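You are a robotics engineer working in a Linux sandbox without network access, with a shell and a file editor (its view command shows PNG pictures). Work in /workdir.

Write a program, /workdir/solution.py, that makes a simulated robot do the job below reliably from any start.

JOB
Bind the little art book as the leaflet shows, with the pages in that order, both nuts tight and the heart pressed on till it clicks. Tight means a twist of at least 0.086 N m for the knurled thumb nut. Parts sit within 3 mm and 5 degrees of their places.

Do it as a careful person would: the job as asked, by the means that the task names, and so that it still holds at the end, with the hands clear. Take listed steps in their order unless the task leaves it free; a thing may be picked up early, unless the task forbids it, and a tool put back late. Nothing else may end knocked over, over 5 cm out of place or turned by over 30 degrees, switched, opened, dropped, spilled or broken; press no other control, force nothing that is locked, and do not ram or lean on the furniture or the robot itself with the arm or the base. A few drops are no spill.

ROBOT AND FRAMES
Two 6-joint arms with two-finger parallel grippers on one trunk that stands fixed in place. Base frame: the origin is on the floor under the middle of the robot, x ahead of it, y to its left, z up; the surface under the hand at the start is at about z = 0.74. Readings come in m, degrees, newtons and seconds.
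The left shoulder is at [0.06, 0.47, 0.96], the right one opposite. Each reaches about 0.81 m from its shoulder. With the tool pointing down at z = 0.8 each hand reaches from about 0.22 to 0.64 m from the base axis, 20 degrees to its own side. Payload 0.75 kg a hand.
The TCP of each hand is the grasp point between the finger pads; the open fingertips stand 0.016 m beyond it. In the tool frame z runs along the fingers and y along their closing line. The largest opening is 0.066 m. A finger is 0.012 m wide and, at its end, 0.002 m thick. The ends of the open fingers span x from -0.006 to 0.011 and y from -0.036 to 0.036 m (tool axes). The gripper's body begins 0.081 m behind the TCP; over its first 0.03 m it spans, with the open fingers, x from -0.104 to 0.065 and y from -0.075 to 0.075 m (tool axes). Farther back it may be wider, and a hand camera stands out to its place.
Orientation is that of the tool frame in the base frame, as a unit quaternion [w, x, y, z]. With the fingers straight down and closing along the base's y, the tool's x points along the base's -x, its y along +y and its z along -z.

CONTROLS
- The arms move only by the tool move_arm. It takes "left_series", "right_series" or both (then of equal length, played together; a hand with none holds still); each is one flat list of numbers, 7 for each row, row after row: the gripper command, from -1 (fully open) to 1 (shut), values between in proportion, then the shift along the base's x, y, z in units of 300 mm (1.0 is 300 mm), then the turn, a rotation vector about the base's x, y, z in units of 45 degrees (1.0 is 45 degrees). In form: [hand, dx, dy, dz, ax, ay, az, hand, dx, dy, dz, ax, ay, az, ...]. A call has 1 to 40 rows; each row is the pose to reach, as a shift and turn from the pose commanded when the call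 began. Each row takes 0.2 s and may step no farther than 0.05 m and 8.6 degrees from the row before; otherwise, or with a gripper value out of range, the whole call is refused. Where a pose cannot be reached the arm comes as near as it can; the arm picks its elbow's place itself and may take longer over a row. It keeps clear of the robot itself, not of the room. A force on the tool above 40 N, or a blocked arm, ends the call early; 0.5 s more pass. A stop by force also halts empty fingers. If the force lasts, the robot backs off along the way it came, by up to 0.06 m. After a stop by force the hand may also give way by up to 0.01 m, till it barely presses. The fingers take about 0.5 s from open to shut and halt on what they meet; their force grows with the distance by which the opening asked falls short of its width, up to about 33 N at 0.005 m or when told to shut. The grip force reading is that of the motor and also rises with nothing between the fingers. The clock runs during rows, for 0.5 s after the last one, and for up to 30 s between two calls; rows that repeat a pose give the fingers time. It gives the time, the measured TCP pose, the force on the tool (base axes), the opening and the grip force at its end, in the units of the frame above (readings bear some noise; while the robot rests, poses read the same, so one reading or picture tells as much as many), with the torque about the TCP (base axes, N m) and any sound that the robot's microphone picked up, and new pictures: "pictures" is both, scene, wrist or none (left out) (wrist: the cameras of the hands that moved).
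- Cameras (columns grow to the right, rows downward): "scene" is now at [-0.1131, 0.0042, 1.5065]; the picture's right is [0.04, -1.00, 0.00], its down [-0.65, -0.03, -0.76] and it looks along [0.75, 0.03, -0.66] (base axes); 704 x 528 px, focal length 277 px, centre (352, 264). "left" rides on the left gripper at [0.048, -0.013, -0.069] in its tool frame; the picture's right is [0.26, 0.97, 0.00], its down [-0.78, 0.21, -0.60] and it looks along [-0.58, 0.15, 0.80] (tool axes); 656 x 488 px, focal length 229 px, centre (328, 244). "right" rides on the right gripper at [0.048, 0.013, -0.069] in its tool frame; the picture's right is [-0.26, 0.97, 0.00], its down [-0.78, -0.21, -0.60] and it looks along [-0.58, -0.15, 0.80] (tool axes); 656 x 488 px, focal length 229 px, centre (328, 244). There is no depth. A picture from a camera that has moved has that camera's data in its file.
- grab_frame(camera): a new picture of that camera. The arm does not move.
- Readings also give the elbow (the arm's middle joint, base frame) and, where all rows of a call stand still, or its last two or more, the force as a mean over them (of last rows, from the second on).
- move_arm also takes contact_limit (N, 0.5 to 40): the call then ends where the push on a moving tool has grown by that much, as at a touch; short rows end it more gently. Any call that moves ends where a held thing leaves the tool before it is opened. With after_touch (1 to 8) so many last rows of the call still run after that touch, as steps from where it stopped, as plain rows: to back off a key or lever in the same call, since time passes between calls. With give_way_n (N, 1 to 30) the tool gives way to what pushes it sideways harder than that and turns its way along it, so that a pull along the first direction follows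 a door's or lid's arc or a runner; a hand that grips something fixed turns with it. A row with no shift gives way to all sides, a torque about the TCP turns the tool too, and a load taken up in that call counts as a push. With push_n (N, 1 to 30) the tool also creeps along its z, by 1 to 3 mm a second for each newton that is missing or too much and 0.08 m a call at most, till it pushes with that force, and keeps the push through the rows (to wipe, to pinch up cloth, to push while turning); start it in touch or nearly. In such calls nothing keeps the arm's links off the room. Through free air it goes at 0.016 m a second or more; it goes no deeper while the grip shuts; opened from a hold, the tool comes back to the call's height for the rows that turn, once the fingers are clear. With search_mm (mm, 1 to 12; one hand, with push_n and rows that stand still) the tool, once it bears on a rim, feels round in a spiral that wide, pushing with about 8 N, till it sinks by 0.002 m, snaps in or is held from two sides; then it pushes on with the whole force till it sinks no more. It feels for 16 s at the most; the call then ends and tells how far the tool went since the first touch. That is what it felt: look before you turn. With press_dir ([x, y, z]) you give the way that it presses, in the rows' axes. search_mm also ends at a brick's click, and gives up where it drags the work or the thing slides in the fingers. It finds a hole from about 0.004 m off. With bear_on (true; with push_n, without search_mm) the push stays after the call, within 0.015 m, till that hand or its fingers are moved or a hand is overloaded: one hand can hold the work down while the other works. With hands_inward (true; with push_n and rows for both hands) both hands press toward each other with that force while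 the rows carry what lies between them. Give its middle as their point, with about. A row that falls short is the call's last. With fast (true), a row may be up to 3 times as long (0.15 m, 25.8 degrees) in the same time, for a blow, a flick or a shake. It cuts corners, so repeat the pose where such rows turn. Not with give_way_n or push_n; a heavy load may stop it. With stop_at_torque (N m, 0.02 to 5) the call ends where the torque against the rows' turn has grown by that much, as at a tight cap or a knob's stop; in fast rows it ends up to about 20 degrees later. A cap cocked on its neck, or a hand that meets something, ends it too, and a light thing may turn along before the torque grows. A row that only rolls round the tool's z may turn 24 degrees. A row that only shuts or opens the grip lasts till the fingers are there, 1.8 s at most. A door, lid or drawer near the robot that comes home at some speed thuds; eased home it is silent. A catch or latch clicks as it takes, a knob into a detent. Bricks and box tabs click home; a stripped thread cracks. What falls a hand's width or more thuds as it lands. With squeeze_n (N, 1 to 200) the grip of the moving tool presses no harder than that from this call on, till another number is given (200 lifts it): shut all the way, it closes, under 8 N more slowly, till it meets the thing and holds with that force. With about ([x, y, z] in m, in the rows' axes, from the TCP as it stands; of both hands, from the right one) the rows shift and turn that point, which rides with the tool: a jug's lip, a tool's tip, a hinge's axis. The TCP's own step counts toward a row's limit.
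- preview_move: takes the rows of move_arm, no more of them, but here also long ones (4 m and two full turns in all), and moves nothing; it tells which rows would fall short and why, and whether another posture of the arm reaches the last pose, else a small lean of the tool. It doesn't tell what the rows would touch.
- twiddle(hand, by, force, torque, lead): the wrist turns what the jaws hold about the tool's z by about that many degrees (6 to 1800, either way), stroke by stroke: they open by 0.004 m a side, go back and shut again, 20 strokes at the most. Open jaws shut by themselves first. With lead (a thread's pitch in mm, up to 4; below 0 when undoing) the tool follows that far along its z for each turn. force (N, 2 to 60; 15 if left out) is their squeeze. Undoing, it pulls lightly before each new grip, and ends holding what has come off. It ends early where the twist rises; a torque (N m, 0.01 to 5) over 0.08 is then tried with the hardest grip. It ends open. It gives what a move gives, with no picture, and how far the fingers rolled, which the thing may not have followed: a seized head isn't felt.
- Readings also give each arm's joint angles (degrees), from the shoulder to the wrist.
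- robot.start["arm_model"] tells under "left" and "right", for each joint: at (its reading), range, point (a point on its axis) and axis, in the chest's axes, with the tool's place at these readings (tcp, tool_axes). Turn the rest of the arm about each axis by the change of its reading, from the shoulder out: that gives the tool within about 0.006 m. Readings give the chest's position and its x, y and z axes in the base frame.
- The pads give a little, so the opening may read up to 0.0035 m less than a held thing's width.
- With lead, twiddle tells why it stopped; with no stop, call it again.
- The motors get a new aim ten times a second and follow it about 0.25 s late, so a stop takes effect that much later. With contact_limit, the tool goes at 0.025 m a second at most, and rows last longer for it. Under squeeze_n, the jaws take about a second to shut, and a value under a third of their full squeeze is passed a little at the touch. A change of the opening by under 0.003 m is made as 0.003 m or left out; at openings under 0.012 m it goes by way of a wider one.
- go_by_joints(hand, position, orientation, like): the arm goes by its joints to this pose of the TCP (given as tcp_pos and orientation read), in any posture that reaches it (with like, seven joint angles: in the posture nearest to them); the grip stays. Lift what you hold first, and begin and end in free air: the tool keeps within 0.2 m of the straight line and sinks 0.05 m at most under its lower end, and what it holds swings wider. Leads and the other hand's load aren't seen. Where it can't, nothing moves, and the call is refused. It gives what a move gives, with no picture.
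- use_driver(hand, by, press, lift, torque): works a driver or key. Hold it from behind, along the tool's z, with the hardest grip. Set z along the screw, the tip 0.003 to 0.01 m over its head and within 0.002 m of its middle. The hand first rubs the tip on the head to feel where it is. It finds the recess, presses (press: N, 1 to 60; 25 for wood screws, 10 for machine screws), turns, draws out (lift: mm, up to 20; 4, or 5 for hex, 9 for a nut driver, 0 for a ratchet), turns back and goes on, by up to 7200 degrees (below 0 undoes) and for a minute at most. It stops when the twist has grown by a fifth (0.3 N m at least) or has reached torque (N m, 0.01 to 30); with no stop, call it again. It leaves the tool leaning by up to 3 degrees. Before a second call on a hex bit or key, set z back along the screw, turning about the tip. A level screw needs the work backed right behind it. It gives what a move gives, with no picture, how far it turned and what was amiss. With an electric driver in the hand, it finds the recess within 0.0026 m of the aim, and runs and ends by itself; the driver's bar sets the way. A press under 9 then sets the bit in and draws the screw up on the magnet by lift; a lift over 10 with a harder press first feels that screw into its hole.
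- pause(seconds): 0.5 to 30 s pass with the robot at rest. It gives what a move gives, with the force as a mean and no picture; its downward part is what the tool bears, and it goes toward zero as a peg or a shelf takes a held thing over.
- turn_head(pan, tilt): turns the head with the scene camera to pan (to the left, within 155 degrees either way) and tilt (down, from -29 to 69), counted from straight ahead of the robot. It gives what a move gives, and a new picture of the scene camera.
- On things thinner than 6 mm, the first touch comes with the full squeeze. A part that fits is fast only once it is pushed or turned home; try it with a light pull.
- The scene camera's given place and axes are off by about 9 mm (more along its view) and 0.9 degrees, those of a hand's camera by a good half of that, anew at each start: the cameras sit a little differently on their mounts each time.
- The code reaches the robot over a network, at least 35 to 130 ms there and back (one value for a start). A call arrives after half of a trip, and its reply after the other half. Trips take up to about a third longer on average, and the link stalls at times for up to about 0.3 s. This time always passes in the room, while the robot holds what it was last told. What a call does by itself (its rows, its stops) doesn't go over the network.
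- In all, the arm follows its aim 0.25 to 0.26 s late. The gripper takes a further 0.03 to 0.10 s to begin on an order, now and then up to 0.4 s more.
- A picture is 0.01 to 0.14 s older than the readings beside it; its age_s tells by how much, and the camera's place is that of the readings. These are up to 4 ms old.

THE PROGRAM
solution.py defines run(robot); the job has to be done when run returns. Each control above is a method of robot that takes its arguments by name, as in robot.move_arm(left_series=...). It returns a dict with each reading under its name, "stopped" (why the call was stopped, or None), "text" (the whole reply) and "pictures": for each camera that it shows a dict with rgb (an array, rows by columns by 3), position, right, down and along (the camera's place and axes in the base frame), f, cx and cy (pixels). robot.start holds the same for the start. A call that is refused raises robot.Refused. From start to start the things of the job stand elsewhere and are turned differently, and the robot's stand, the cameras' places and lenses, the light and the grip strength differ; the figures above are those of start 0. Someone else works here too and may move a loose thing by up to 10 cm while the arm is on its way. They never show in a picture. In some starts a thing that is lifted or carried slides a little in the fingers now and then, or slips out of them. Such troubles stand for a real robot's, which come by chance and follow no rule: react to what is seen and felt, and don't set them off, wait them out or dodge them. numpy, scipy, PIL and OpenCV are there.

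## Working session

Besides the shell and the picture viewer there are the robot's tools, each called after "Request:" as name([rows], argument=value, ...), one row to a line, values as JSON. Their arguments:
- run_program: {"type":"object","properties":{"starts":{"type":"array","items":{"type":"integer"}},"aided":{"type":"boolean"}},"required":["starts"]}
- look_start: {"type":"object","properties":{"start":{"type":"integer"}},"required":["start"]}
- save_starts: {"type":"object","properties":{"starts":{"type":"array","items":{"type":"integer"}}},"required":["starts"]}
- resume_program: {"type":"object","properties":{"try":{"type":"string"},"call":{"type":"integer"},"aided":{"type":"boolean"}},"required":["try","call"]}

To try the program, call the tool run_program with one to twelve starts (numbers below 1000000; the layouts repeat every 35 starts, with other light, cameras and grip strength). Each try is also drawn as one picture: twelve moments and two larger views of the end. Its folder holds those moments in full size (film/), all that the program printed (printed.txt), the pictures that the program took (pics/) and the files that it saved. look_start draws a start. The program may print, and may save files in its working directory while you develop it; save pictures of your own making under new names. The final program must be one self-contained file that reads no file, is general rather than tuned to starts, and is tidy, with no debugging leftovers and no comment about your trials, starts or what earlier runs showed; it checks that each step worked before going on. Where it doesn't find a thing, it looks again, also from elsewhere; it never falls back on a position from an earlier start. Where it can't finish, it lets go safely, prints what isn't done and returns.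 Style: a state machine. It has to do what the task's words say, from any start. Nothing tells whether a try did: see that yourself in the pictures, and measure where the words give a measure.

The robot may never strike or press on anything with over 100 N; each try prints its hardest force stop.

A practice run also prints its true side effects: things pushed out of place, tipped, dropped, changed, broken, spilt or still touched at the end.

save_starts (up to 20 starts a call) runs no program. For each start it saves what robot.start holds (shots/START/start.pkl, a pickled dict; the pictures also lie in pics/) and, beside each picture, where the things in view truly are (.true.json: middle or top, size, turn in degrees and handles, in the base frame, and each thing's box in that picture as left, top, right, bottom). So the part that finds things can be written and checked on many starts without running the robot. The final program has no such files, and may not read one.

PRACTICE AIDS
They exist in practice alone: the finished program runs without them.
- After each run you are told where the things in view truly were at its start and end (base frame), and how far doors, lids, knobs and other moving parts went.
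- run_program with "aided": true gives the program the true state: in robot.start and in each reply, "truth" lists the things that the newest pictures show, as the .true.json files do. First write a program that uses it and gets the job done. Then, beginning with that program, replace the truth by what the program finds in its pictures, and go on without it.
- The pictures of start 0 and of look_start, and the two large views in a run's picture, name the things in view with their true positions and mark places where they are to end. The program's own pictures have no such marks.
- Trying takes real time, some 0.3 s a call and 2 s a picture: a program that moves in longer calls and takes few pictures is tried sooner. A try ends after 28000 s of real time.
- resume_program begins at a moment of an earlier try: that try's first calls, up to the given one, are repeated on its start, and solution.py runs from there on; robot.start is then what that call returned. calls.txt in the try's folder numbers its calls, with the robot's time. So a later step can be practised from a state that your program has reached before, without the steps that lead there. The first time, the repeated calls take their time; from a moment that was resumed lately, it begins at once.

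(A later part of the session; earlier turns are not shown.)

```bash
cd /workdir; cat dev/drive.py; cat dev/ed.py
```

```text
"""dev only: runs the state machine with checkpoints, so that resume_program can go on from one."""
import sys; sys.path.insert(0,'/workdir/dev')
import book, pickle, traceback, os, io, time
from book import *
from harness import Recorder, Player
SH={k:getattr(book,k) for k in('PAGE','SPACER','FRONT_COVER','BACK_COVER','NUT','HEART')}
class Pk(pickle.Pickler):
    def persistent_id(s,o):
        if isinstance(o,(Recorder,Player)): return 'robot'
        if isinstance(o,Shape): return [k for k,v in SH.items() if v is o][0]
        if isinstance(o,Relief): return ('relief',__import__('zlib').compress(o.heights.tobytes(),1))
        if isinstance(o,State): return ('state',o.name)
def loads(b,robot):
    class U(pickle.Unpickler):
        def persistent_load(s,k):
            if k=='robot': return robot
            if k[0]=='state': return State[k[1]]
            if k[0]=='relief':
                r=Relief(); r.heights=np.frombuffer(__import__('zlib').decompress(k[1]),np.float32).reshape(r.heights.shape).copy(); return r
            return SH[k]
    return U(io.BytesIO(b)).load()
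def dumps(o):
    f=io.BytesIO(); Pk(f).dump(o); return f.getvalue()
def checkpoint(run,call,robot=None,state=None):
    return loads([b for n,s,b in pickle.load(open(f'/workdir/runs/{run}/ck.pkl','rb')) if n==call and state in(None,s)][-1],robot)
def drive(robot,resume=None,stop=lambda job,state:False,after=None,before=None):
    robot=Recorder(robot); base=0; cks=[]; t0=time.time()
    if resume:
        base=resume[1]; job,state=checkpoint(*resume[:2],robot,*resume[2:])
        for k,v in Binder(robot).__dict__.items(): job.__dict__.setdefault(k,v)
    else: job,state=Binder(robot),State.SURVEY
    try:
        if before: state=before(job,state) or state
        while state is not State.DONE and not stop(job,state):
            state=job.step(state)
            n=base+len(robot.log)-1; cks.append((n,state.name,dumps((job,state)))); log('@',n,state.name,int(time.time()-t0))
        if after: after(job)
    except Exception:
        log(traceback.format_exc()); print(traceback.format_exc()[-300:])
    finally:
        open('base','w').write(str(base)); robot.save(); pickle.dump(cks,open('ck.pkl','wb'))
def edit(p,*pairs):
    p='/workdir/src/'+p; s=open(p).read()
    for a,b in pairs:
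        assert s.count(a)==1,(p,a,s.count(a)); s=s.replace(a,b)
    open(p,'w').write(s)
def between(p,a,b,new):
    p='/workdir/src/'+p; s=open(p).read(); assert s.count(a)==1,(a,s.count(a)); i=s.index(a); j=s.index(b,i+1); open(p,'w').write(s[:i]+new+s[j:])
```

```bash
cd /workdir; cat src/b_parts.py src/d_room.py src/e_work.py
```

```text
# ---------------------------------------------------------------------------------------------
# The parts
# ---------------------------------------------------------------------------------------------

TABLE_TOP, MAT_TOP, RAIL_TOP = 0.74, 0.746, 0.753
POSTS = np.array([[-36.0, 0.0, 0.0], [36.0, 0.0, 0.0]]) * MM
PAGE_ORDER = "blue", "purple", "pink", "orange", "yellow", "green", "red"

# Colours and their shades as multiples of the mat's grey, and how much their brightness varies.
PALETTE = {
    "blue": (0.78, 1.27, 1.92, 0.3), "purple": (1.04, 0.62, 1.36, 0.3), "pink": (2.22, 1.13, 1.59, 0.3),
    "orange": (2.01, 1.11, 0.48, 0.3), "yellow": (2.2, 1.89, 0.61, 0.25), "green": (0.74, 1.3, 0.68, 0.3),
    "red": (1.74, 0.53, 0.48, 0.3), "white": (2.15, 2.08, 1.93, 0.25), "dark": (0.55, 0.55, 0.56, 0.2),
    "crimson": (1.8, 0.4, 0.78, 0.3), "deep crimson": (0.65, 0.1, 0.24, 0.35), "pale pink": (1.95, 1.45, 1.65, 0.25),
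    "brass": (1.3, 0.97, 0.29, 0.3), "dull brass": (0.48, 0.34, 0.07, 0.4), "bright brass": (2.4, 2.2, 1.2, 0.12),
    "umber": (0.2, 0.13, 0.04, 0.3),
    "mat": (1.0, 1.0, 1.0, 0.2), "wood": (1.62, 1.33, 0.93, 0.25), "black": (0.2, 0.2, 0.2, 0.3),
}
GREYS = ("white",), ("dark",)
SHADES = {"yellow": ("yellow", "brass")}


def circle(x, radius, corners):
    angles = np.linspace(0, 2 * np.pi, corners, endpoint=False)
    return np.c_[x + radius * np.cos(angles), radius * np.sin(angles)]


class Shape:
    """A flat part, from the outlines of its top face in mm; its frame lies in that face.
    A board is seen by its top face, a chunky part by its whole silhouette."""

    def __init__(self, rim, thickness, holes=(), symmetry=1, chunky=False):
        self.thickness, self.symmetry, self.chunky = thickness * MM, symmetry, chunky
        self.outlines = [np.array(rim) * MM] + [hole[::-1] * MM for hole in holes]
        self.middle = np.r_[(self.outlines[0].min(0) + self.outlines[0].max(0)) / 2, 0]
        self.size = np.ptp(self.outlines[0], axis=0)
        points, tangents = [], []
        for outline in self.outlines:
            for start, side in zip(outline, np.roll(outline, -1, axis=0) - outline):
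                count = int(np.linalg.norm(side) / (4.5 * MM)) + 1
                points += [np.r_[start + side * (k + 0.5) / count, 0] for k in range(count)]
                tangents += [np.r_[side / np.linalg.norm(side), 0]] * count
        self.points, self.tangents = np.array(points), np.array(tangents)

    def contour(self, eye):
        """Points of the outline as seen from eye, their tangents, and the depth of the side face below them."""
        if not self.chunky:
            return self.points, self.tangents, self.thickness
        facing = (np.cross(self.tangents, [0, 0, 1]) * (eye - self.points)).sum(1) > 0
        return self.points - np.outer(facing, [0, 0, self.thickness]), self.tangents, 0.0


class Pins:
    """The upper ends of posts, with their tips in the plane of the frame."""

    radius, length = 2.4 * MM, 5 * MM

    def __init__(self, tips):
        self.tips = tips

    def contour(self, eye):
        points, tangents = [], []
        for tip in self.tips:
            bearing = np.arctan2(*(tip - eye)[1::-1])
            for angle in np.linspace(-90, 90, 9) * DEG:
                rim = shift(*tip) @ turn("z", bearing + angle) @ shift(self.radius, 0, -0.4 * MM)
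                points, tangents = points + [rim[:3, 3]], tangents + [rim[:3, 1]]
                for depth in np.linspace(0, self.length, 5)[1:] if abs(angle) > 89 * DEG else ():
                    points, tangents = points + [rim[:3, 3] - [0, 0, depth]], tangents + [[0, 0, -np.sign(angle)]]
        return np.array(points), np.array(tangents), 0.0


def rectangle(width):
    """A board's rim. Its origin is between the two holes, with x along the spine and y toward it."""
    return [[-55, 9 - width], [55, 9 - width], [55, 9], [-55, 9]]


def heart_outline():
    t = -np.radians(np.r_[15:165:10, 180, 205:355:10])
    return np.c_[16 * np.sin(t) ** 3, 13 * np.cos(t) - 5 * np.cos(2 * t) - 2 * np.cos(3 * t) - np.cos(4 * t)] * 30 / 32


HOLES = circle(-36, 3.25, 8), circle(36, 3.25, 8)
PAGE = Shape(rectangle(58), 2.5, HOLES)
SPACER = Shape(rectangle(18), 4.0, HOLES, symmetry=2)
FRONT_COVER = Shape(rectangle(58), 4.0)
BACK_COVER = Shape(rectangle(58), 6.0, chunky=True)
NUT = Shape(circle(0, 10.4, 32), 11.5, symmetry=12, chunky=True)
HEART = Shape(heart_outline(), 10.5, chunky=True)
MAT = Shape([[-400, -165], [400, -165], [400, 165], [-400, 165]], 6.0, chunky=True)
BOARDS = PAGE, SPACER, FRONT_COVER
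POST_HEIGHT = 55 * MM
STUD = np.array([0.0, -28.0, 4.0]) * MM
HEART_SEAT = shift(*STUD[:2], HEART.thickness) @ shift(*-HEART.middle)


def lattice(xs, ys, zs):
    return np.array(list(itertools.product(xs, ys, zs)), float) * MM


def ring(x, radius):
    return np.c_[circle(x, radius, 8), np.zeros(8)] * MM


ORNAMENTS = [lattice((20 * side, 50 * side), (-45, -15), [3]) for side in (-1, 1)]

# What tells a part from its likes: points of it, their colours if not its own, and how well these have to match.
FACE = np.concatenate([ring(x, 5.5) for x in (-36, 0, 36)])
MARKS = {
    PAGE: [(FACE, None, 0.5)],
    SPACER: [(FACE, None, 0.25)],
    FRONT_COVER: [(lattice([*range(-48, -16, 2), *range(17, 49, 2)], (-31, -29, -27), [0]), ("white", "wood"), 0.3),
                  (lattice(range(-48, 49, 8), (-14, -8), [0]), ("dark", "black"), 0.45),
                  (lattice(range(-48, 49, 8), [-43], [0]), ("dark", "black"), 0.45),
                  (lattice((-10, -7, 7, 10), (-30, -26), [0]), ("dark", "black", "crimson", "pink"), 0.45)],
    BACK_COVER: [(lattice((-36, 36), [0], range(15, 55, 2)), ("brass",), 0.12),
                 (lattice(range(-48, 49, 8), (-43, -14, -8), [0]), ("dark", "black"), 0.5)],
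    NUT: [(lattice((-8, -4, 4, 8), (-6, 6), (-2, -8)), ("brass",), 0.25)],
    HEART: [(lattice((-8, -4, 4, 8), (-2, 2, 6), [0]), None, 0.3)],
}


@dataclass(eq=False)
class Part:
    """A part and where it was last seen; it is lost while that is in doubt."""
    name: str
    shape: Shape
    colours: tuple
    pose: np.ndarray = None
    lost: bool = True
    on_posts: bool = False

    @property
    def middle(self):
        return apply(self.pose, self.shape.middle)

    def corners(self):
        """The corners of the body in its own frame."""
        return np.array([[x, y, z] for x, y in self.shape.outlines[0] for z in (0, -self.shape.thickness)])

    def lowest(self, pose):
        return apply(pose, self.corners())[:, 2].min()

    def underside(self):
        """Points all over the part's bottom face, in its own frame."""
        rim = self.shape.points - self.shape.middle
        return np.concatenate([rim, rim / 2]) + self.shape.middle - [0, 0, self.shape.thickness]
# ---------------------------------------------------------------------------------------------
# Room to move
# ---------------------------------------------------------------------------------------------

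STAND_FRONT, STAND_TOP = 0.168, 0.83
BODY = np.array([[x, y, z] for z in (-75, -110, -160, -220) for x in np.linspace(-110, 70, 16)
                 for y in np.linspace(-80, 80, 15) if z == -75 or abs(y) == 80 or x in (-110, 70)]) * MM


@functools.lru_cache
def hand_points(opening, fineness=8):
    lines = [np.linspace(a, b, fineness) for piece in FINGER_PIECES for a, b in itertools.combinations(piece, 2)]
    finger = np.concatenate(lines) * MM + [0, opening / 2, 0]
    return np.concatenate([finger, finger * [1, -1, 1], BODY])


def keeps_off_stand(arm, tool, opening):
    """The robot will not bring a hand, as it reckons it, close to its own stand."""
    if tool[0, 3] > 0.4:
        return True
    x, _, z = apply(arm.chain(arm.joints_for(tool))[-1], hand_points(opening)).T
    return not np.any((x < STAND_FRONT + 15 * MM) & (z < STAND_TOP + 15 * MM))


class Relief:
    """The heights of what is on the table, as a grid."""

    cell, low = 1.5 * MM, np.array([0.0, -0.7])

    def __init__(self, other=None):
        self.heights = np.full((700, 1100), TABLE_TOP, np.float32) if other is None else other.heights.copy()

    def cells(self, points):
        return np.clip(np.round((points[..., :2] - self.low) / self.cell), 0, [699, 1099]).astype(np.int32)

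    def add(self, corners, margin, z=None):
        """Enter a convex body with a margin round it; it is as high as its highest corner."""
        hull = cv2.convexHull(self.cells(np.asarray(corners))[:, ::-1].copy())
        mask = cv2.fillConvexPoly(np.zeros(self.heights.shape, np.uint8), hull, 1)
        cv2.polylines(mask, [hull], True, 1, max(1, round(2 * margin / self.cell)))
        np.maximum(self.heights, np.max(corners, axis=0)[2] if z is None else z, out=self.heights, where=mask > 0)

    def clearance(self, points):
        rows, columns = self.cells(points).T
        return (points[:, 2] - self.heights[rows, columns]).min()
# ---------------------------------------------------------------------------------------------
# The table, and getting about there
# ---------------------------------------------------------------------------------------------

WORK_AREA = MAT.size - np.array([38, 26]) * MM
# Hand poses for the first pictures: yaw, lean and the camera's height over the table.
SURVEY_LOOKS = ((90, -25, 0.15), (60, -10, 0.2), (0, -15, 0.16), (-50, 15, 0.2), (-90, 20, 0.17), (0, 15, 0.19),
                (100, 0, 0.17))


class Workshop:
    """What the robot knows of the table, and how it moves and looks about there."""

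    def __init__(self, robot):
        self.robot, self.head = robot, Head()
        self.arms = [Arm(robot, side) for side in ("left", "right")]
        self.pages = [Part(colour + " page", PAGE, SHADES.get(colour, (colour,))) for colour in PAGE_ORDER]
        self.spacers = [Part("spacer", SPACER, ("white",)) for _ in self.pages]
        self.front = Part("front cover", FRONT_COVER, ("dark",))
        self.back = Part("back cover", BACK_COVER, ("dark",))
        self.nuts = [Part("nut", NUT, ("brass", "umber", "yellow", "white")) for _ in POSTS]
        self.heart = Part("heart", HEART, ("crimson", "pink"))
        self.parts = [*self.pages, *self.spacers, self.back, self.front, *self.nuts, self.heart]
        self.seats = {self.back: np.eye(4)}
        self.arm = self.carried = self.held = self.site = None
        self.furniture = Relief()
        self.furniture.add([[0, -1, 0], [STAND_FRONT, -1, 0], [STAND_FRONT, 1, 0], [0, 1, 0]], 0, STAND_TOP)

    # The book: its parts have their seats in the back cover's frame

    @property
    def loose(self):
        return [part for part in self.parts if part not in self.seats]

    @property
    def top(self):
        """The uppermost board of the book."""
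        return [part for part in self.seats if part.shape not in (NUT, HEART)][-1]

    @property
    def stack_top(self):
        """The frame between the posts on top of the boards that are bound so far."""
        return self.back.pose @ shift(z=self.seats[self.top][2, 3])

    @property
    def tips(self):
        """The frame between the tips of the posts."""
        return self.back.pose @ shift(z=POST_HEIGHT)

    def place_book(self, pose):
        """Note that the book stands under that frame between its posts."""
        self.site = level(*pose[:2, 3], MAT_TOP + BACK_COVER.thickness, yaw_of(pose))
        for part, seat in self.seats.items():
            part.pose = self.site @ seat

    def bind(self, part, seat):
        """Note that a part has become one with the book; seat is its pose on top of the stack."""
        self.seats[part] = shift(z=self.seats[self.top][2, 3]) @ seat
        part.pose, part.lost, part.on_posts = self.back.pose @ self.seats[part], False, part.shape in BOARDS

    def settle(self, part, pose):
        """Note where a part has been seen. The tilt of a small one hardly shows, but on bare mat it has none."""
        part.pose, part.lost = pose, False
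        if part in self.seats and part is not self.back:
            self.place_book(levelled(pose) @ inverse(self.seats[part]))
        elif part.shape in (NUT, HEART) and self.on_bare_mat(part):
            half = shift(z=part.shape.thickness / 2)
            part.pose = levelled(pose @ inverse(half)) @ half

    def on_bare_mat(self, part):
        points = apply(levelled(part.pose), part.underside())
        inside = (abs(apply(inverse(self.mat), points.mean(0))[:2]) < MAT.size / 2 - 4 * MM).all()
        return inside and abs(points[0, 2] - MAT_TOP) < 3 * MM and self.furniture.clearance(points) > -3 * MM

    # Room

    def relief(self, without=()):
        relief = Relief(self.furniture)
        for part in self.parts:
            if part.pose is not None and part is not self.carried and part not in without:
                for corners in part.corners(), *(ORNAMENTS if part.shape is PAGE else ()):
                    relief.add(apply(part.pose, corners), 1.5 * MM)
                for tip in apply(self.tips, POSTS) if part is self.back else ():
                    relief.add([tip], 7 * MM)
        return relief

    def in_the_way(self, part, pose, site):
        """Whether a part at that pose would be under the book or too near it for the fingers."""
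        local = apply(inverse(site) @ pose, part.underside()) - BACK_COVER.middle
        return part is not self.back and bool((abs(local[:, :2]) < BACK_COVER.size / 2 + 16 * MM).all(1).any())

    def room(self, arm, tool, relief):
        """The gap under the hand and its load at a pose; negative also where the arm cannot go."""
        opening = max(arm.opening, FULL_OPENING * (1 - arm.grip) / 2)
        if arm.spare(tool) < -4 * MM or not keeps_off_stand(arm, tool, opening):
            return -1.0
        points = hand_points(opening)
        if self.carried:
            points = np.concatenate([points, apply(self.held, self.carried.underside())])
        return relief.clearance(apply(tool, points))

    def take(self, arm):
        """Make an arm the working one; the other gets out of its way."""
        if self.arm not in (None, arm):
            self.park()
        self.arm = arm
        if not arm.aim_known:
            arm.take_aim()
        return arm

    def travel(self, goal, margin=18 * MM):
        """Go up, across and down to a pose, no higher than the way needs."""
        arm, relief, here = self.arm, self.relief(), self.arm.tool
        first, last = (min(margin, self.room(arm, pose, relief) - 3 * MM) for pose in (here, goal))
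        if last < -10 * MM:
            raise Setback("there is no room for the hand")
        for rise, inward in sorted(itertools.product(np.arange(0, 0.3, 0.01), (0, 0.05, 0.1)), key=sum):
            height = min(here[2, 3], goal[2, 3]) + rise
            up, over = (arm.drawn_in(shift(-inward, 0, max(0, height - pose[2, 3])) @ pose) for pose in (here, goal))
            legs = (up, over, margin, 30), (here, up, first, 8), (over, goal, last, 8)
            if all(self.room(arm, pose, relief) > least
                   for start, end, least, count in legs for pose in arm.line(start, end, np.linspace(0, 1, count))):
                break
        else:
            raise Setback("there is no free way for the hand")
        route = [end for start, end in ((here, up), (up, over), (over, goal)) if abs(gap(start, end)).max() > 1e-4]
        arm.glide(*route, speed=0.15 if self.carried else 0.22)

    def park(self):
        self.travel(shift(0.3, 0.5 * self.arm.sign, 1.03) @ pointing(0))
        self.arm = None

    def best_arm(self, point):
        """The arm that stands upright over a point with most reach to spare."""
        return max(self.arms, key=lambda arm: arm.spare(shift(*point) @ pointing(0)) + 0.03 * (arm is self.arm))

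    # Pictures

    def snap(self):
        return View(self.arm.photograph(), self.arm)

    def vantage(self, target, yaw, lean, height, relief):
        """A pose that has the target in the clear part of the picture, drawn in till it is free and
        in reach. Returns how far it had to be drawn in, and the pose."""
        arm, tool = self.arm, pointing(yaw, lean)
        sight = tool[:3, :3] @ [-0.25, 0, 1]
        tool[:3, 3] = target + sight / sight[2] * height - tool[:3, :3] @ arm.mount[:3, 3]
        start = shift(max(0, 0.27 - tool[0, 3])) @ tool
        way = np.array([0.32, 0.3 * arm.sign, tool[2, 3] + 0.08]) - start[:3, 3]
        for share in np.linspace(0, 1, 30):
            pose = shift(*share * way) @ start
            if arm.spare(pose) > 3 * MM and self.room(arm, pose, relief) > 20 * MM:
                return distance(pose, tool), pose
        return np.inf, None

    def look_at(self, target, yaw, lean, height, leeway=25 * MM):
        """A list with one picture of the target, or an empty one if there is no pose for it. Where
        the hand cannot stand as asked, within some leeway, it looks outward from its shoulder."""
        relief, bearing = self.relief(), np.arctan2(*(target - self.arm.shoulder)[1::-1])
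        options = []
        for stance in (yaw, lean), (bearing, 0.0), (bearing, 15 * DEG), (bearing, 30 * DEG):
            options.append(self.vantage(target, *stance, height, relief))
            if options[-1][0] < leeway:
                break
        _, pose = min(options, key=lambda option: option[0])
        if pose is None:
            return []
        self.travel(pose)
        return [self.snap()]

    def close_views(self, target, tool):
        """Two pictures of a point, taken with the open hand turned about as in that pose."""
        yaw, lean = np.arctan2(-tool[0, 1], tool[1, 1]), np.clip(-np.arcsin(tool[2, 0]), -45 * DEG, 10 * DEG)
        self.arm.set_opening(FULL_OPENING)
        return [view for side, height in ((1, 0.15), (-1, 0.135))
                for view in self.look_at(target + side * 25 * MM * tool[:3, 1], yaw, lean, height)]

    def look_round(self, centre, inner, outer):
        """Pictures of that part of the table that lies between two distances from a point."""
        offsets = [offset for offset in [np.zeros(3), *lattice(range(-490, 500, 140), range(-770, 780, 140), [0])]
                   if inner <= np.linalg.norm(offset) < outer]
        targets = [np.r_[(centre + offset)[:2], MAT_TOP if offset.any() else min(centre[2], MAT_TOP + 60 * MM)]
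                   for offset in offsets]
        targets = [target for target in targets if (abs(apply(inverse(self.mat), target)[:2]) < WORK_AREA / 2 + 0.1).all()]
        views = []
        for arm in sorted(self.arms, key=lambda arm: arm is not self.arm):
            own = [target for target in targets if (target[1] > 0) == (arm.sign > 0)]
            for target, yaw in zip(own, itertools.cycle((70, 0, 35))):
                self.take(arm).set_opening(FULL_OPENING)
                views += self.look_at(target, arm.sign * yaw * DEG, -10 * DEG, 0.19, leeway=0.05)
        return views

    # Finding things

    def known(self, part):
        """The other parts whose places are known and do not depend on this one's."""
        return [other for other in self.parts if not (other is part or other.lost or other is self.carried)
                and not (part in self.seats and other in self.seats)]

    def occupied(self, part, pose):
        """Whether at that pose the part would run through, or lie under, another one."""
        points = apply(pose, part.underside() * [1, 1, 0.3])
        for other in self.known(part):
            local = apply(inverse(other.pose), points) - other.shape.middle
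            if np.mean((abs(local[:, :2]) < other.shape.size / 2).all(1) & (local[:, 2] < 1 * MM)) > 0.15:
                return True
        return False

    def search(self, parts, views, low, high, z=MAT_TOP + 10 * MM, piled=False):
        """Look for lost parts with their tops at about a height, in pictures of a patch of the table:
        on its free parts, or also piled on things of another colour."""
        plan = Plan(views, low, high, z, 2 * MM)
        rows, columns = np.moveaxis(self.furniture.cells(plan.grid), -1, 0)
        for kind in dict.fromkeys((part.shape, part.colours) for part in parts):
            wanted = [part for part in parts if (part.shape, part.colours) == kind]
            taken = (self.furniture.heights[rows, columns] > 0.77) | (plan.grid[..., 0] < 0.19)
            for other in self.known(wanted[0]):
                if not piled or other.colours == wanted[0].colours:
                    taken |= plan.within(other.shape, other.pose, 1 * MM)
            for measure in (presence, likeness) if kind[1] in GREYS else (likeness,):
                for score, guess in plan.spot(wanted[0], len(wanted) + 6, taken, measure) if wanted else ():
                    pose = examine(views, wanted[0], guess) if wanted and score > 0.2 else None
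                    if pose is not None and not self.occupied(wanted[0], pose):
                        self.settle(wanted.pop(0), pose)

    def review(self, first, views, centre, radius):
        """Check all that should lie near a point, and search there for what is lost; one part goes first."""
        parts = sorted([self.top, *self.loose], key=lambda part: part is not first)
        for part in parts:
            if not part.lost and np.linalg.norm((part.middle - centre)[:2]) < radius:
                pose = examine(views, part, part.pose)
                part.lost = pose is None
                if pose is not None:
                    self.settle(part, pose)
        patch = np.maximum(centre[:2] - radius - 0.08, (0.15, -0.6)), np.minimum(centre[:2] + radius + 0.08, (0.9, 0.8))
        stack = 0.0 if self.back.pose is None else self.seats[self.top][2, 3]
        for rise, piled in (0, False), (0, True), (stack, True), (stack + 10 * MM, True):
            lost = [part for part in parts if part.lost]
            if lost:
                self.search(lost, views, *patch, MAT_TOP + 8 * MM + rise, piled)

    def survey(self):
        """Find the pages, calibrate both arms on them, and find everything else."""
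        for arm in self.arms:
            self.take(arm)
        self.park()
        scene = View(self.robot.turn_head(pan=8, tilt=50)["pictures"]["scene"], self.head)
        self.head.grey = mat_grey([scene])
        plan = Plan([scene], (0.2, -0.45), (0.8, 0.75), RAIL_TOP + PAGE.thickness, 3 * MM)
        for page in self.pages:
            self.settle(page, plan.spot(page, 1, ~plan.known, likeness)[0][1])
        low, high = np.min([page.middle for page in self.pages], 0), np.max([page.middle for page in self.pages], 0)
        views = self.first_pictures(low, high)
        calibrate([scene] + views, self.pages, (60, 60, 40, 30, 20, 12, 6))
        for page in self.pages:
            page.pose = right_way_round(views, page, page.pose)
        self.enter_leaflet(scene)
        patch = low[:2] - (0.12, 0.3), high[:2] + (0.17, 0.15)
        self.search(self.spacers, views, *patch)
        boards = [part for part in self.pages + self.spacers if not part.lost]
        for part in boards:
            part.pose = level(*part.pose[:2, 3], RAIL_TOP + part.shape.thickness, yaw_of(part.pose))
        miss = calibrate([scene] + views, boards, (4, 3, 2, 2))
        log("calibrated", len(views), len(miss), np.median(abs(miss)))  #DEV
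        self.enter_mat(boards, views)
        self.search([self.back], views + [scene], *patch, MAT_TOP + BACK_COVER.thickness)
        self.search([self.front, *self.nuts, self.heart], views + [scene], *patch)

    def first_pictures(self, low, high):
        """Pictures of the pages and their surroundings from many sides, taken from a safe height."""
        bare, self.furniture = self.furniture, Relief(self.furniture)
        for x, z in (0, 0.81), (high[0] + 0.07, 1.05):
            self.furniture.add([[x, -1, 0], [1, -1, 0], [1, 1, 0], [x, 1, 0]], 0, z)
        views = []
        try:
            for arm in self.arms:
                nearest = sorted(self.pages, key=lambda page: np.linalg.norm(page.middle - arm.shoulder))
                targets = [page.middle for page in nearest[:4 if arm.sign > 0 else 3]]
                looks = list(zip(SURVEY_LOOKS + SURVEY_LOOKS[::-1], itertools.cycle(targets)))
                y = low[1] + (0.175 if arm.sign > 0 else -0.1)
                looks += [((yaw, -15, 0.17), np.array([x, y, low[2]]))
                          for yaw, x in ((90, low[0]), (30, low[0] + 0.05), (90, high[0] - 0.03), (20, high[0] - 0.03))]
                self.take(arm)
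                own = [view for (yaw, lean, height), target in looks
                       for view in self.look_at(target, arm.sign * yaw * DEG, lean * DEG, height, leeway=0.3)]
                arm.grey = mat_grey(own)
                views += own
        finally:
            self.furniture = bare
        return views

    def enter_leaflet(self, scene):
        """The leaflet is the white thing that leans back behind the mat."""
        far, middle = max(page.middle[0] for page in self.pages), np.mean([page.middle[1] for page in self.pages])
        plan = Plan([scene], (far + 0.06, middle - 0.6), (far + 0.4, middle + 0.4), TABLE_TOP + 2 * MM, 3 * MM)
        darkest, brightest = plan.colours.min(-1), plan.colours.max(-1)
        white = cv2.morphologyEx(((darkest > 1.35) & (brightest < 1.3 * darkest)).astype(np.uint8),
                                 cv2.MORPH_CLOSE, np.ones((5, 5)))
        count, labels, stats, _ = cv2.connectedComponentsWithStats(white)
        for label in range(1, count):
            if stats[label, cv2.CC_STAT_AREA] > 1000:
                for step in range(8):
                    self.furniture.add(plan.grid[labels == label] + [0.02 * step, 0, 0], 6 * MM, 0.78 + 0.036 * step)

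    def enter_mat(self, boards, views):
        """The mat reaches a little farther than the boards on it, and these lie across pairs of rails."""
        yaw = np.angle(np.mean([np.exp(2j * (yaw_of(part.pose) + np.pi / 2)) for part in boards])) / 2 - np.pi / 2
        corners = apply(turn("z", -yaw), np.concatenate([apply(part.pose, part.corners()) for part in boards]))
        guess = turn("z", yaw) @ shift(*(corners.min(0) + corners.max(0))[:2] / 2, MAT_TOP)
        mat = Part("mat", MAT, ("mat",))
        self.mat, _, _ = fit(views, mat, guess, np.array([10 * MM, 10 * MM, 1e-5, 1e-5, 1e-5, 0.01]), (20, 14, 8, 4, 2))
        self.furniture.add(apply(self.mat, mat.corners()), 1.5 * MM, MAT_TOP)
        xs = np.sort(apply(inverse(self.mat), [part.middle for part in boards])[:, 0])
        self.tracks = [group.mean() for group in np.split(xs, np.flatnonzero(np.diff(xs) > 50 * MM) + 1)]
        for x, side in itertools.product(self.tracks, (-1, 1)):
            ends = [[x + side * 24 * MM, end * WORK_AREA[1] / 2, RAIL_TOP - MAT_TOP] for end in (-1, 1)]
            self.furniture.add(apply(self.mat, ends), 4.5 * MM)
```

```bash
cd /workdir; cat src/f_plan.py
```

```text
# ---------------------------------------------------------------------------------------------
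# Planning
# ---------------------------------------------------------------------------------------------

RAKE_GAP = 6 * MM


@dataclass(eq=False)
class Hold:
    """A way to take a part: the tool's pose in the part's frame, the width between the pads, the
    opening before they close, and how far the fingertips overlap what they take. Only some holds
    are fit for the assembly itself. One without a width is a rake: the fingers stand behind the part."""
    tool: np.ndarray
    width: float
    opening: float
    depth: float
    cost: float
    assembles: bool = False


def pads_at(point, below, yaw, lean):
    """The tool with its pads round a point, reaching so far below it (mm, degrees)."""
    tool, lean = pointing(yaw * DEG, lean * DEG), lean * DEG
    beyond = (below * MM - PAD_WIDTH / 2 * abs(np.sin(lean))) / np.cos(lean)
    return shift(*np.multiply(point, MM) - tool[:3, :3] @ (FINGERTIP - [0, 0, beyond])) @ tool


def heart_grasp(yaw):
    """The point between the pads (mm) and their distance, where one of them is on a lobe of the
    heart, or on both, and the other on what lies opposite."""
    outline, (along, closing) = HEART.outlines[0], turn("z", yaw * DEG)[:2, :2].T
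    bulge = outline @ closing * np.sign(closing[1] + 0.01)
    offset = np.mean(outline[bulge > bulge.max() - 0.2 * MM] @ along)
    span = outline[abs(outline @ along - offset) < PAD_WIDTH / 2] @ closing
    return np.r_[offset * along + (span.min() + span.max()) / 2 * closing, 0] / MM, np.ptp(span)


@functools.lru_cache
def holds(shape):
    """All the holds for lifting a shape. A slight lean away from the camera gives it the best view."""
    half, width, around = shape.thickness / 2 / MM, shape.size[1], range(0, 360, 15)
    depths = [(2 * half - short, extra) for short, extra in ((2.5, 0), (4.5, 1), (6, 2.5))]
    if shape is BACK_COVER:
        return [Hold(pads_at((x, 0, 36), 12, yaw, lean), 4.5 * MM, 30 * MM, 4 * MM, abs(lean + 5) / 20, True)
                for x in (-36, 36) for yaw in around for lean in range(-45, 46, 15)]
    if shape is NUT:
        upright = [Hold(shift(z=FINGERTIP[2] - 8.5 * MM) @ pointing(yaw * DEG), 22 * MM, 34 * MM, 8.5 * MM, 0, True)
                   for yaw in around]
        return upright + [Hold(pads_at((0, 0, 0), depth, yaw, lean), 22 * MM, 34 * MM, depth * MM, abs(lean) / 20 + extra)
                          for yaw in around for lean in range(-60, 61, 10) for depth, extra in depths]
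    if shape is HEART:
        return [Hold(pads_at(centre, depth, yaw, lean), width, width + 12 * MM, depth * MM,
                     abs(lean) / 20 + extra + (abs(yaw) != 90), abs(yaw) == 90 and abs(lean) <= 15 and not extra)
                for yaw in range(-135, 181, 45) for centre, width in [heart_grasp(yaw)]
                for lean in range(-65, 66, 5) for depth, extra in depths]
    return [Hold(pads_at((0, shape.middle[1] / MM, -half), half + reach, yaw, lean), width, min(width + 10 * MM, FULL_OPENING),
                 shape.thickness + reach * MM, abs(lean - best) / 20 + extra, lean <= 10)
            for yaw in (0, 180) for lean in range(-45, 46, 5) for reach, best, extra in ((2, -20, 0), (0.7, 0, 3))]


@functools.lru_cache
def drags(shape, way):
    """The holds for dragging a board in one direction of its y axis. Spread fingers keep it straight.
    Shut ones at the middle of its edge, or a pinch on its stud, can lean any way and so reach farther."""
    edge, result = shape.middle[1] - way * shape.size[1] / 2, []
    slanted = [(yaw, lean) for yaw in range(0, 360, 15) for lean in range(25, 51, 5)]
    rakes = [(yaw, lean, FULL_OPENING) for yaw in (90, -90) for lean in range(-45, 46, 5)]
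    for (yaw, lean, opening), reach in itertools.product(rakes + [(*slant, 0.0) for slant in slanted], (1.5, 0)):
        tool = pads_at((0, 0, -shape.thickness / MM), reach, yaw, lean)
        points = apply(tool, hand_points(opening, 60))
        x, y, _ = max(points[points[:, 2] < 0], key=lambda point: way * point[1])
        result.append(Hold(shift(0 if opening else -x, edge - y - way * RAKE_GAP) @ tool, 0.0, opening,
                           shape.thickness + reach * MM, abs(lean) / 30 + 2 * (not opening) + 2 * (not reach)))
    for yaw, lean in slanted if shape is FRONT_COVER else ():
        tool = shift(*STUD[:2], -1 * MM) @ pointing(yaw * DEG, lean * DEG) @ shift(*-FINGERTIP - [PAD_WIDTH / 2, 0, 0])
        result.append(Hold(tool, 4 * MM, 18 * MM, STUD[2] + 1 * MM, lean / 30 + 0.5))
    return result


class Way(Enum):
    """How a move ends: in the book, set down somewhere, or dragged there."""
    BIND = auto()
    SET_DOWN = auto()
    DRAG = auto()


@dataclass
class Move:
    part: Part
    arm: Arm
    hold: Hold
    target: np.ndarray
    way: Way
    cost: float


def strain(arm, hold, pose, relief, fine=False):
    """What it costs an arm to hold a part so at that pose; infinite where it has no reach or no room.
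    A nearly stretched arm is too coarse for fine work."""
    tool = pose @ hold.tool
    spare = arm.spare(tool) - 24 * MM * fine
    if spare < 6 * MM or arm.spare(shift(z=45 * MM) @ tool) < 0:
        return np.inf
    if relief.clearance(apply(tool, hand_points(hold.opening))) < -1 * MM or not keeps_off_stand(arm, tool, hold.opening):
        return np.inf
    return max(0.0, 1 - spare / (50 * MM)) ** 2


class Planner:
    """Finds the arm, the hold and, if need be, the stop by which a part gets to one of its places."""

    def __init__(self, shop, part, without=()):
        self.shop, self.part, self.relief = shop, part, shop.relief(without=[part, *without])
        self.grips = [(arm, hold) for arm in shop.arms for hold in holds(part.shape)]
        self.starts = self.usable(self.grips, part.pose, shop.relief() if part.shape is BACK_COVER else self.relief)

    def usable(self, grips, pose, relief, fine=False):
        """The grips that work at a pose with their costs, the best first."""
        rated = [(hold.cost + strain(arm, hold, pose, relief, fine), arm, hold) for arm, hold in grips]
        return sorted((entry for entry in rated if entry[0] < np.inf), key=lambda entry: entry[0])

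    def best(self, targets, way=Way.BIND):
        """The best move to one of the targets with one of the grips that work at the start."""
        best = None
        if way is Way.SET_DOWN and self.part.shape in (NUT, HEART):
            targets = [self.askew(target) for target in targets]
        for cost, arm, hold in self.starts:
            if best and best.cost < cost:
                break
            for target in targets if hold.assembles or way is not Way.BIND else ():
                roll = abs(wrap(yaw_of(target) - yaw_of(self.part.pose)))
                total = cost + strain(arm, hold, target, self.relief, way is Way.BIND) + 0.1 * roll
                if total < (best.cost if best else np.inf):
                    best = Move(self.part, arm, hold, target, way, total)
        return best

    def askew(self, stop):
        """A small part keeps the tilt that it has, comes down on its rim and falls flat when let go."""
        pose = stop @ inverse(levelled(self.part.pose)) @ self.part.pose
        return shift(z=self.part.lowest(stop) - self.part.lowest(pose)) @ pose

    def direct(self, places):
        """The move straight into the book. A small part that may lie askew is first laid flat somewhere."""
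        return self.best(places) if self.part.shape not in (NUT, HEART) or self.shop.on_bare_mat(self.part) else None

    def stops(self, near):
        """Free places to lie on the rails or on the mat, those near a pose first."""
        shop, shape = self.shop, self.part.shape
        thin, half = shape in BOARDS, WORK_AREA / 2
        xs, ys = (np.arange(0.035 - end, end - 0.034, step) for end, step in zip(half, (0.01, 0.02)))
        spots = [(x, y, RAIL_TOP - MAT_TOP, 0.0) for x in shop.tracks for y in ys if thin]
        spots += [(x, y, 0.0, 0.3) for x in xs for y in ys]
        spots.sort(key=lambda spot: spot[3] + distance(shop.mat @ shift(*spot[:3]), near))
        margins = [[x, y, 0] for x in (-15 * MM, 15 * MM) for y in (-15 * MM, 15 * MM)]
        footprint = np.concatenate([self.part.underside() + margin for margin in margins])
        own = 0 if thin else (yaw_of(self.part.pose) - yaw_of(shop.mat)) / DEG
        for x, y, z, _ in spots:
            for yaw in range(0, 360, 360 if shape is NUT else 180 if z else 90 if thin else 45):
                pose = shop.mat @ level(x, y, z + shape.thickness, (own + yaw) * DEG) @ shift(*-shape.middle)
                if self.relief.clearance(apply(pose, footprint)) > -0.5 * MM and not shop.in_the_way(self.part, pose, shop.site):
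                    yield pose

    def final_relief(self):
        relief = Relief(self.relief)
        relief.add(apply(self.shop.site @ shift(z=POST_HEIGHT), self.shop.back.corners()), 25 * MM)
        return relief

    def handy(self, pose, fine):
        """Whether the part could still be taken at a pose once the book has grown."""
        return any(strain(arm, hold, pose, self.final_relief) < np.inf for arm, hold in self.grips if hold.assembles >= fine)

    def awkward(self):
        """Whether the part had better be moved before the book is built."""
        part, shop = self.part, self.shop
        return shop.in_the_way(part, part.pose, shop.site) or not (shop.on_bare_mat(part) and self.handy(part.pose, False))

    def aside(self, spots):
        """The move that gets the part out of the book's way, and away from some other spots."""
        stops = (stop for stop in self.stops(self.part.pose)
                 if all(distance(stop, spot) > 0.09 for spot in spots) and self.handy(stop, True))
        moves = filter(None, (self.best([stop], Way.SET_DOWN) for stop in stops)) if self.starts else ()
        return min(itertools.islice(moves, 20), key=lambda move: move.cost, default=None)

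    def ends(self, places):
        """The grips that work at one of a part's places."""
        return list(dict.fromkeys((arm, hold) for place in places
                                  for _, arm, hold in self.usable(self.grips, place, self.relief, True) if hold.assembles))

    def by_stop(self, places):
        """The first of two moves that get the part to one of its places."""
        ends, moves = self.ends(places), []
        takers = {arm for _, arm, _ in self.starts}, {arm for arm, _ in ends}
        for stop in self.stops(places[0]) if all(takers) else ():
            if not all(any(distance(stop, shift(*arm.shoulder)) < 0.7 for arm in arms) for arms in takers):
                continue
            onward = self.usable(ends, stop, self.relief)
            move = onward and self.best([stop], Way.SET_DOWN)
            if move:
                move.cost += onward[0][0] + 0.02 * len(moves)
                moves.append(move)
                if len(moves) == 12:
                    break
        return min(moves, key=lambda move: move.cost, default=None)

    def by_drag(self, places):
        """Drag a board toward where a hand can grip it, if possible the hand that binds it."""
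        part, ends, moves = self.part, self.ends(places), []
        large = self.shop.relief(without=[part, *self.shop.nuts, self.shop.heart])
        for way in (1, -1) if part.shape in BOARDS else ():
            stops = [shift(*way * length * levelled(part.pose)[:3, 1]) @ part.pose for length in np.arange(10, 180, 10) * MM]
            stops = list(itertools.takewhile(lambda stop: large.clearance(apply(stop, part.underside())) > -3.5 * MM, stops))
            goals = [(cost + 2 * ((arm, hold) not in ends) + k / 15, k + 1) for k, stop in enumerate(stops)
                     for cost, arm, hold in self.usable(ends if self.starts else self.grips, stop, self.relief)]
            if not goals:
                continue
            onward, count = min(goals)
            grips = [(arm, hold) for arm in self.shop.arms for hold in drags(part.shape, way)]
            for cost, arm, hold in self.usable(grips, part.pose, self.relief):
                for k, stop in enumerate(stops[:count if hold.opening else min(count, 5)]):
                    if strain(arm, hold, stop, self.relief) == np.inf:
                        break
                    moves.append(Move(part, arm, hold, stop, Way.DRAG, cost + onward + 2 * np.sqrt(count - k - 1)))
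        return min(moves, key=lambda move: move.cost, default=None)

    def by_clearing(self, places):
        """Move a small part away that stands in the way of this one, or of the stop that it needs."""
        small = [part for part in self.shop.loose if part.shape in (NUT, HEART) and part is not self.part]
        unhindered = Planner(self.shop, self.part, without=small)
        move = unhindered.direct(places) or unhindered.by_stop(places) or unhindered.by_drag(places)
        if not (move and small):
            return None
        spots = [pose @ shift(*self.part.shape.middle) for pose in (self.part.pose, move.target)]
        nearest = min(small, key=lambda part: min(distance(part.pose, spot) for spot in spots))
        return Planner(self.shop, nearest).aside(spots)

    def by_shifting(self, places):
        """Drag the book by its uppermost board, away from a part that lies too close beside it."""
        shop = self.shop
        if shop.top is shop.back or self.starts or not Planner(shop, self.part, without=shop.seats).starts:
            return None
        book, moves = Planner(shop, shop.top), []
        book.relief = shop.relief(without=[self.part, *shop.seats])
        for step in lattice(range(-45, 46, 15), range(-45, 46, 15), [0]):
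            sites = [shift(*share * step) @ shop.back.pose for share in (0.5, 1)]
            gain = min(room_beside(site, self.part) for site in sites) - room_beside(shop.back.pose, self.part)
            if gain > 4 * MM and all(stands_free(shop, site, book.relief) for site in sites):
                if move := book.best([shift(*step) @ shop.top.pose], Way.DRAG):
                    move.cost -= gain / (10 * MM)
                    moves.append(move)
        return min(moves, key=lambda move: move.cost, default=None)


def room_beside(site, part):
    """The gap between a part and the book at a site."""
    local = apply(inverse(site) @ part.pose, part.underside()) - BACK_COVER.middle
    return (abs(local[:, :2]) - BACK_COVER.size / 2).max(1).min()


def reach_over(shop, site):
    """How much reach the better arm has left when it stands upright over the posts."""
    return max(min(arm.spare(shift(*tip) @ pointing(0)) for tip in apply(site @ shift(z=POST_HEIGHT), POSTS))
               for arm in shop.arms)


def stands_free(shop, site, relief):
    """Whether the book would stand on free mat at a site, and in easy reach."""
    footprint = np.concatenate([shop.back.underside() + [x, 0, 1.5 * MM] for x in (-8 * MM, 8 * MM)])
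    on_mat = (abs(apply(inverse(shop.mat) @ site, BACK_COVER.middle)[:2]) < WORK_AREA / 2 - 20 * MM).all()
    return on_mat and relief.clearance(apply(site, footprint)) >= 0 and reach_over(shop, site) >= 33 * MM


def choose_site(shop):
    """Where to build the book: on bare mat, with its spine to the rear like the pages', where the
    parts get most easily and a hand can stand upright over both posts."""
    small, half = [*shop.nuts, shop.heart], WORK_AREA / 2
    bare = shop.relief(without=[shop.back, *small])
    planners = [Planner(shop, part, [shop.back, *small]) for part in (*shop.pages, *shop.spacers, shop.front)]
    sites = [shop.mat @ shift(x, y, BACK_COVER.thickness) @ shift(*-BACK_COVER.middle)
             for x in np.arange(-half[0], half[0], 0.012) for y in np.arange(0.035 - half[1], half[1] - 0.035, 0.015)]

    def cost(site):
        if not stands_free(shop, site, bare):
            return np.inf
        moves = [planner.best([site @ shift(z=7 * MM) @ turn("z", yaw)
                               for yaw in np.arange(planner.part.shape.symmetry) * np.pi]) for planner in planners]
        return (sum(min(move.cost, 3) if move else 3 for move in moves) + 4 * max(0, 1 - reach_over(shop, site) / (100 * MM))
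                + sum(2 * shop.in_the_way(part, part.pose, site) for part in small) + 2 * (site is not shop.back.pose))

    if abs(wrap(yaw_of(shop.back.pose) - yaw_of(shop.mat))) < 25 * DEG and all(Planner(shop, part).starts for part in small):
        sites.append(shop.back.pose)
    return min(sites, key=cost)
```

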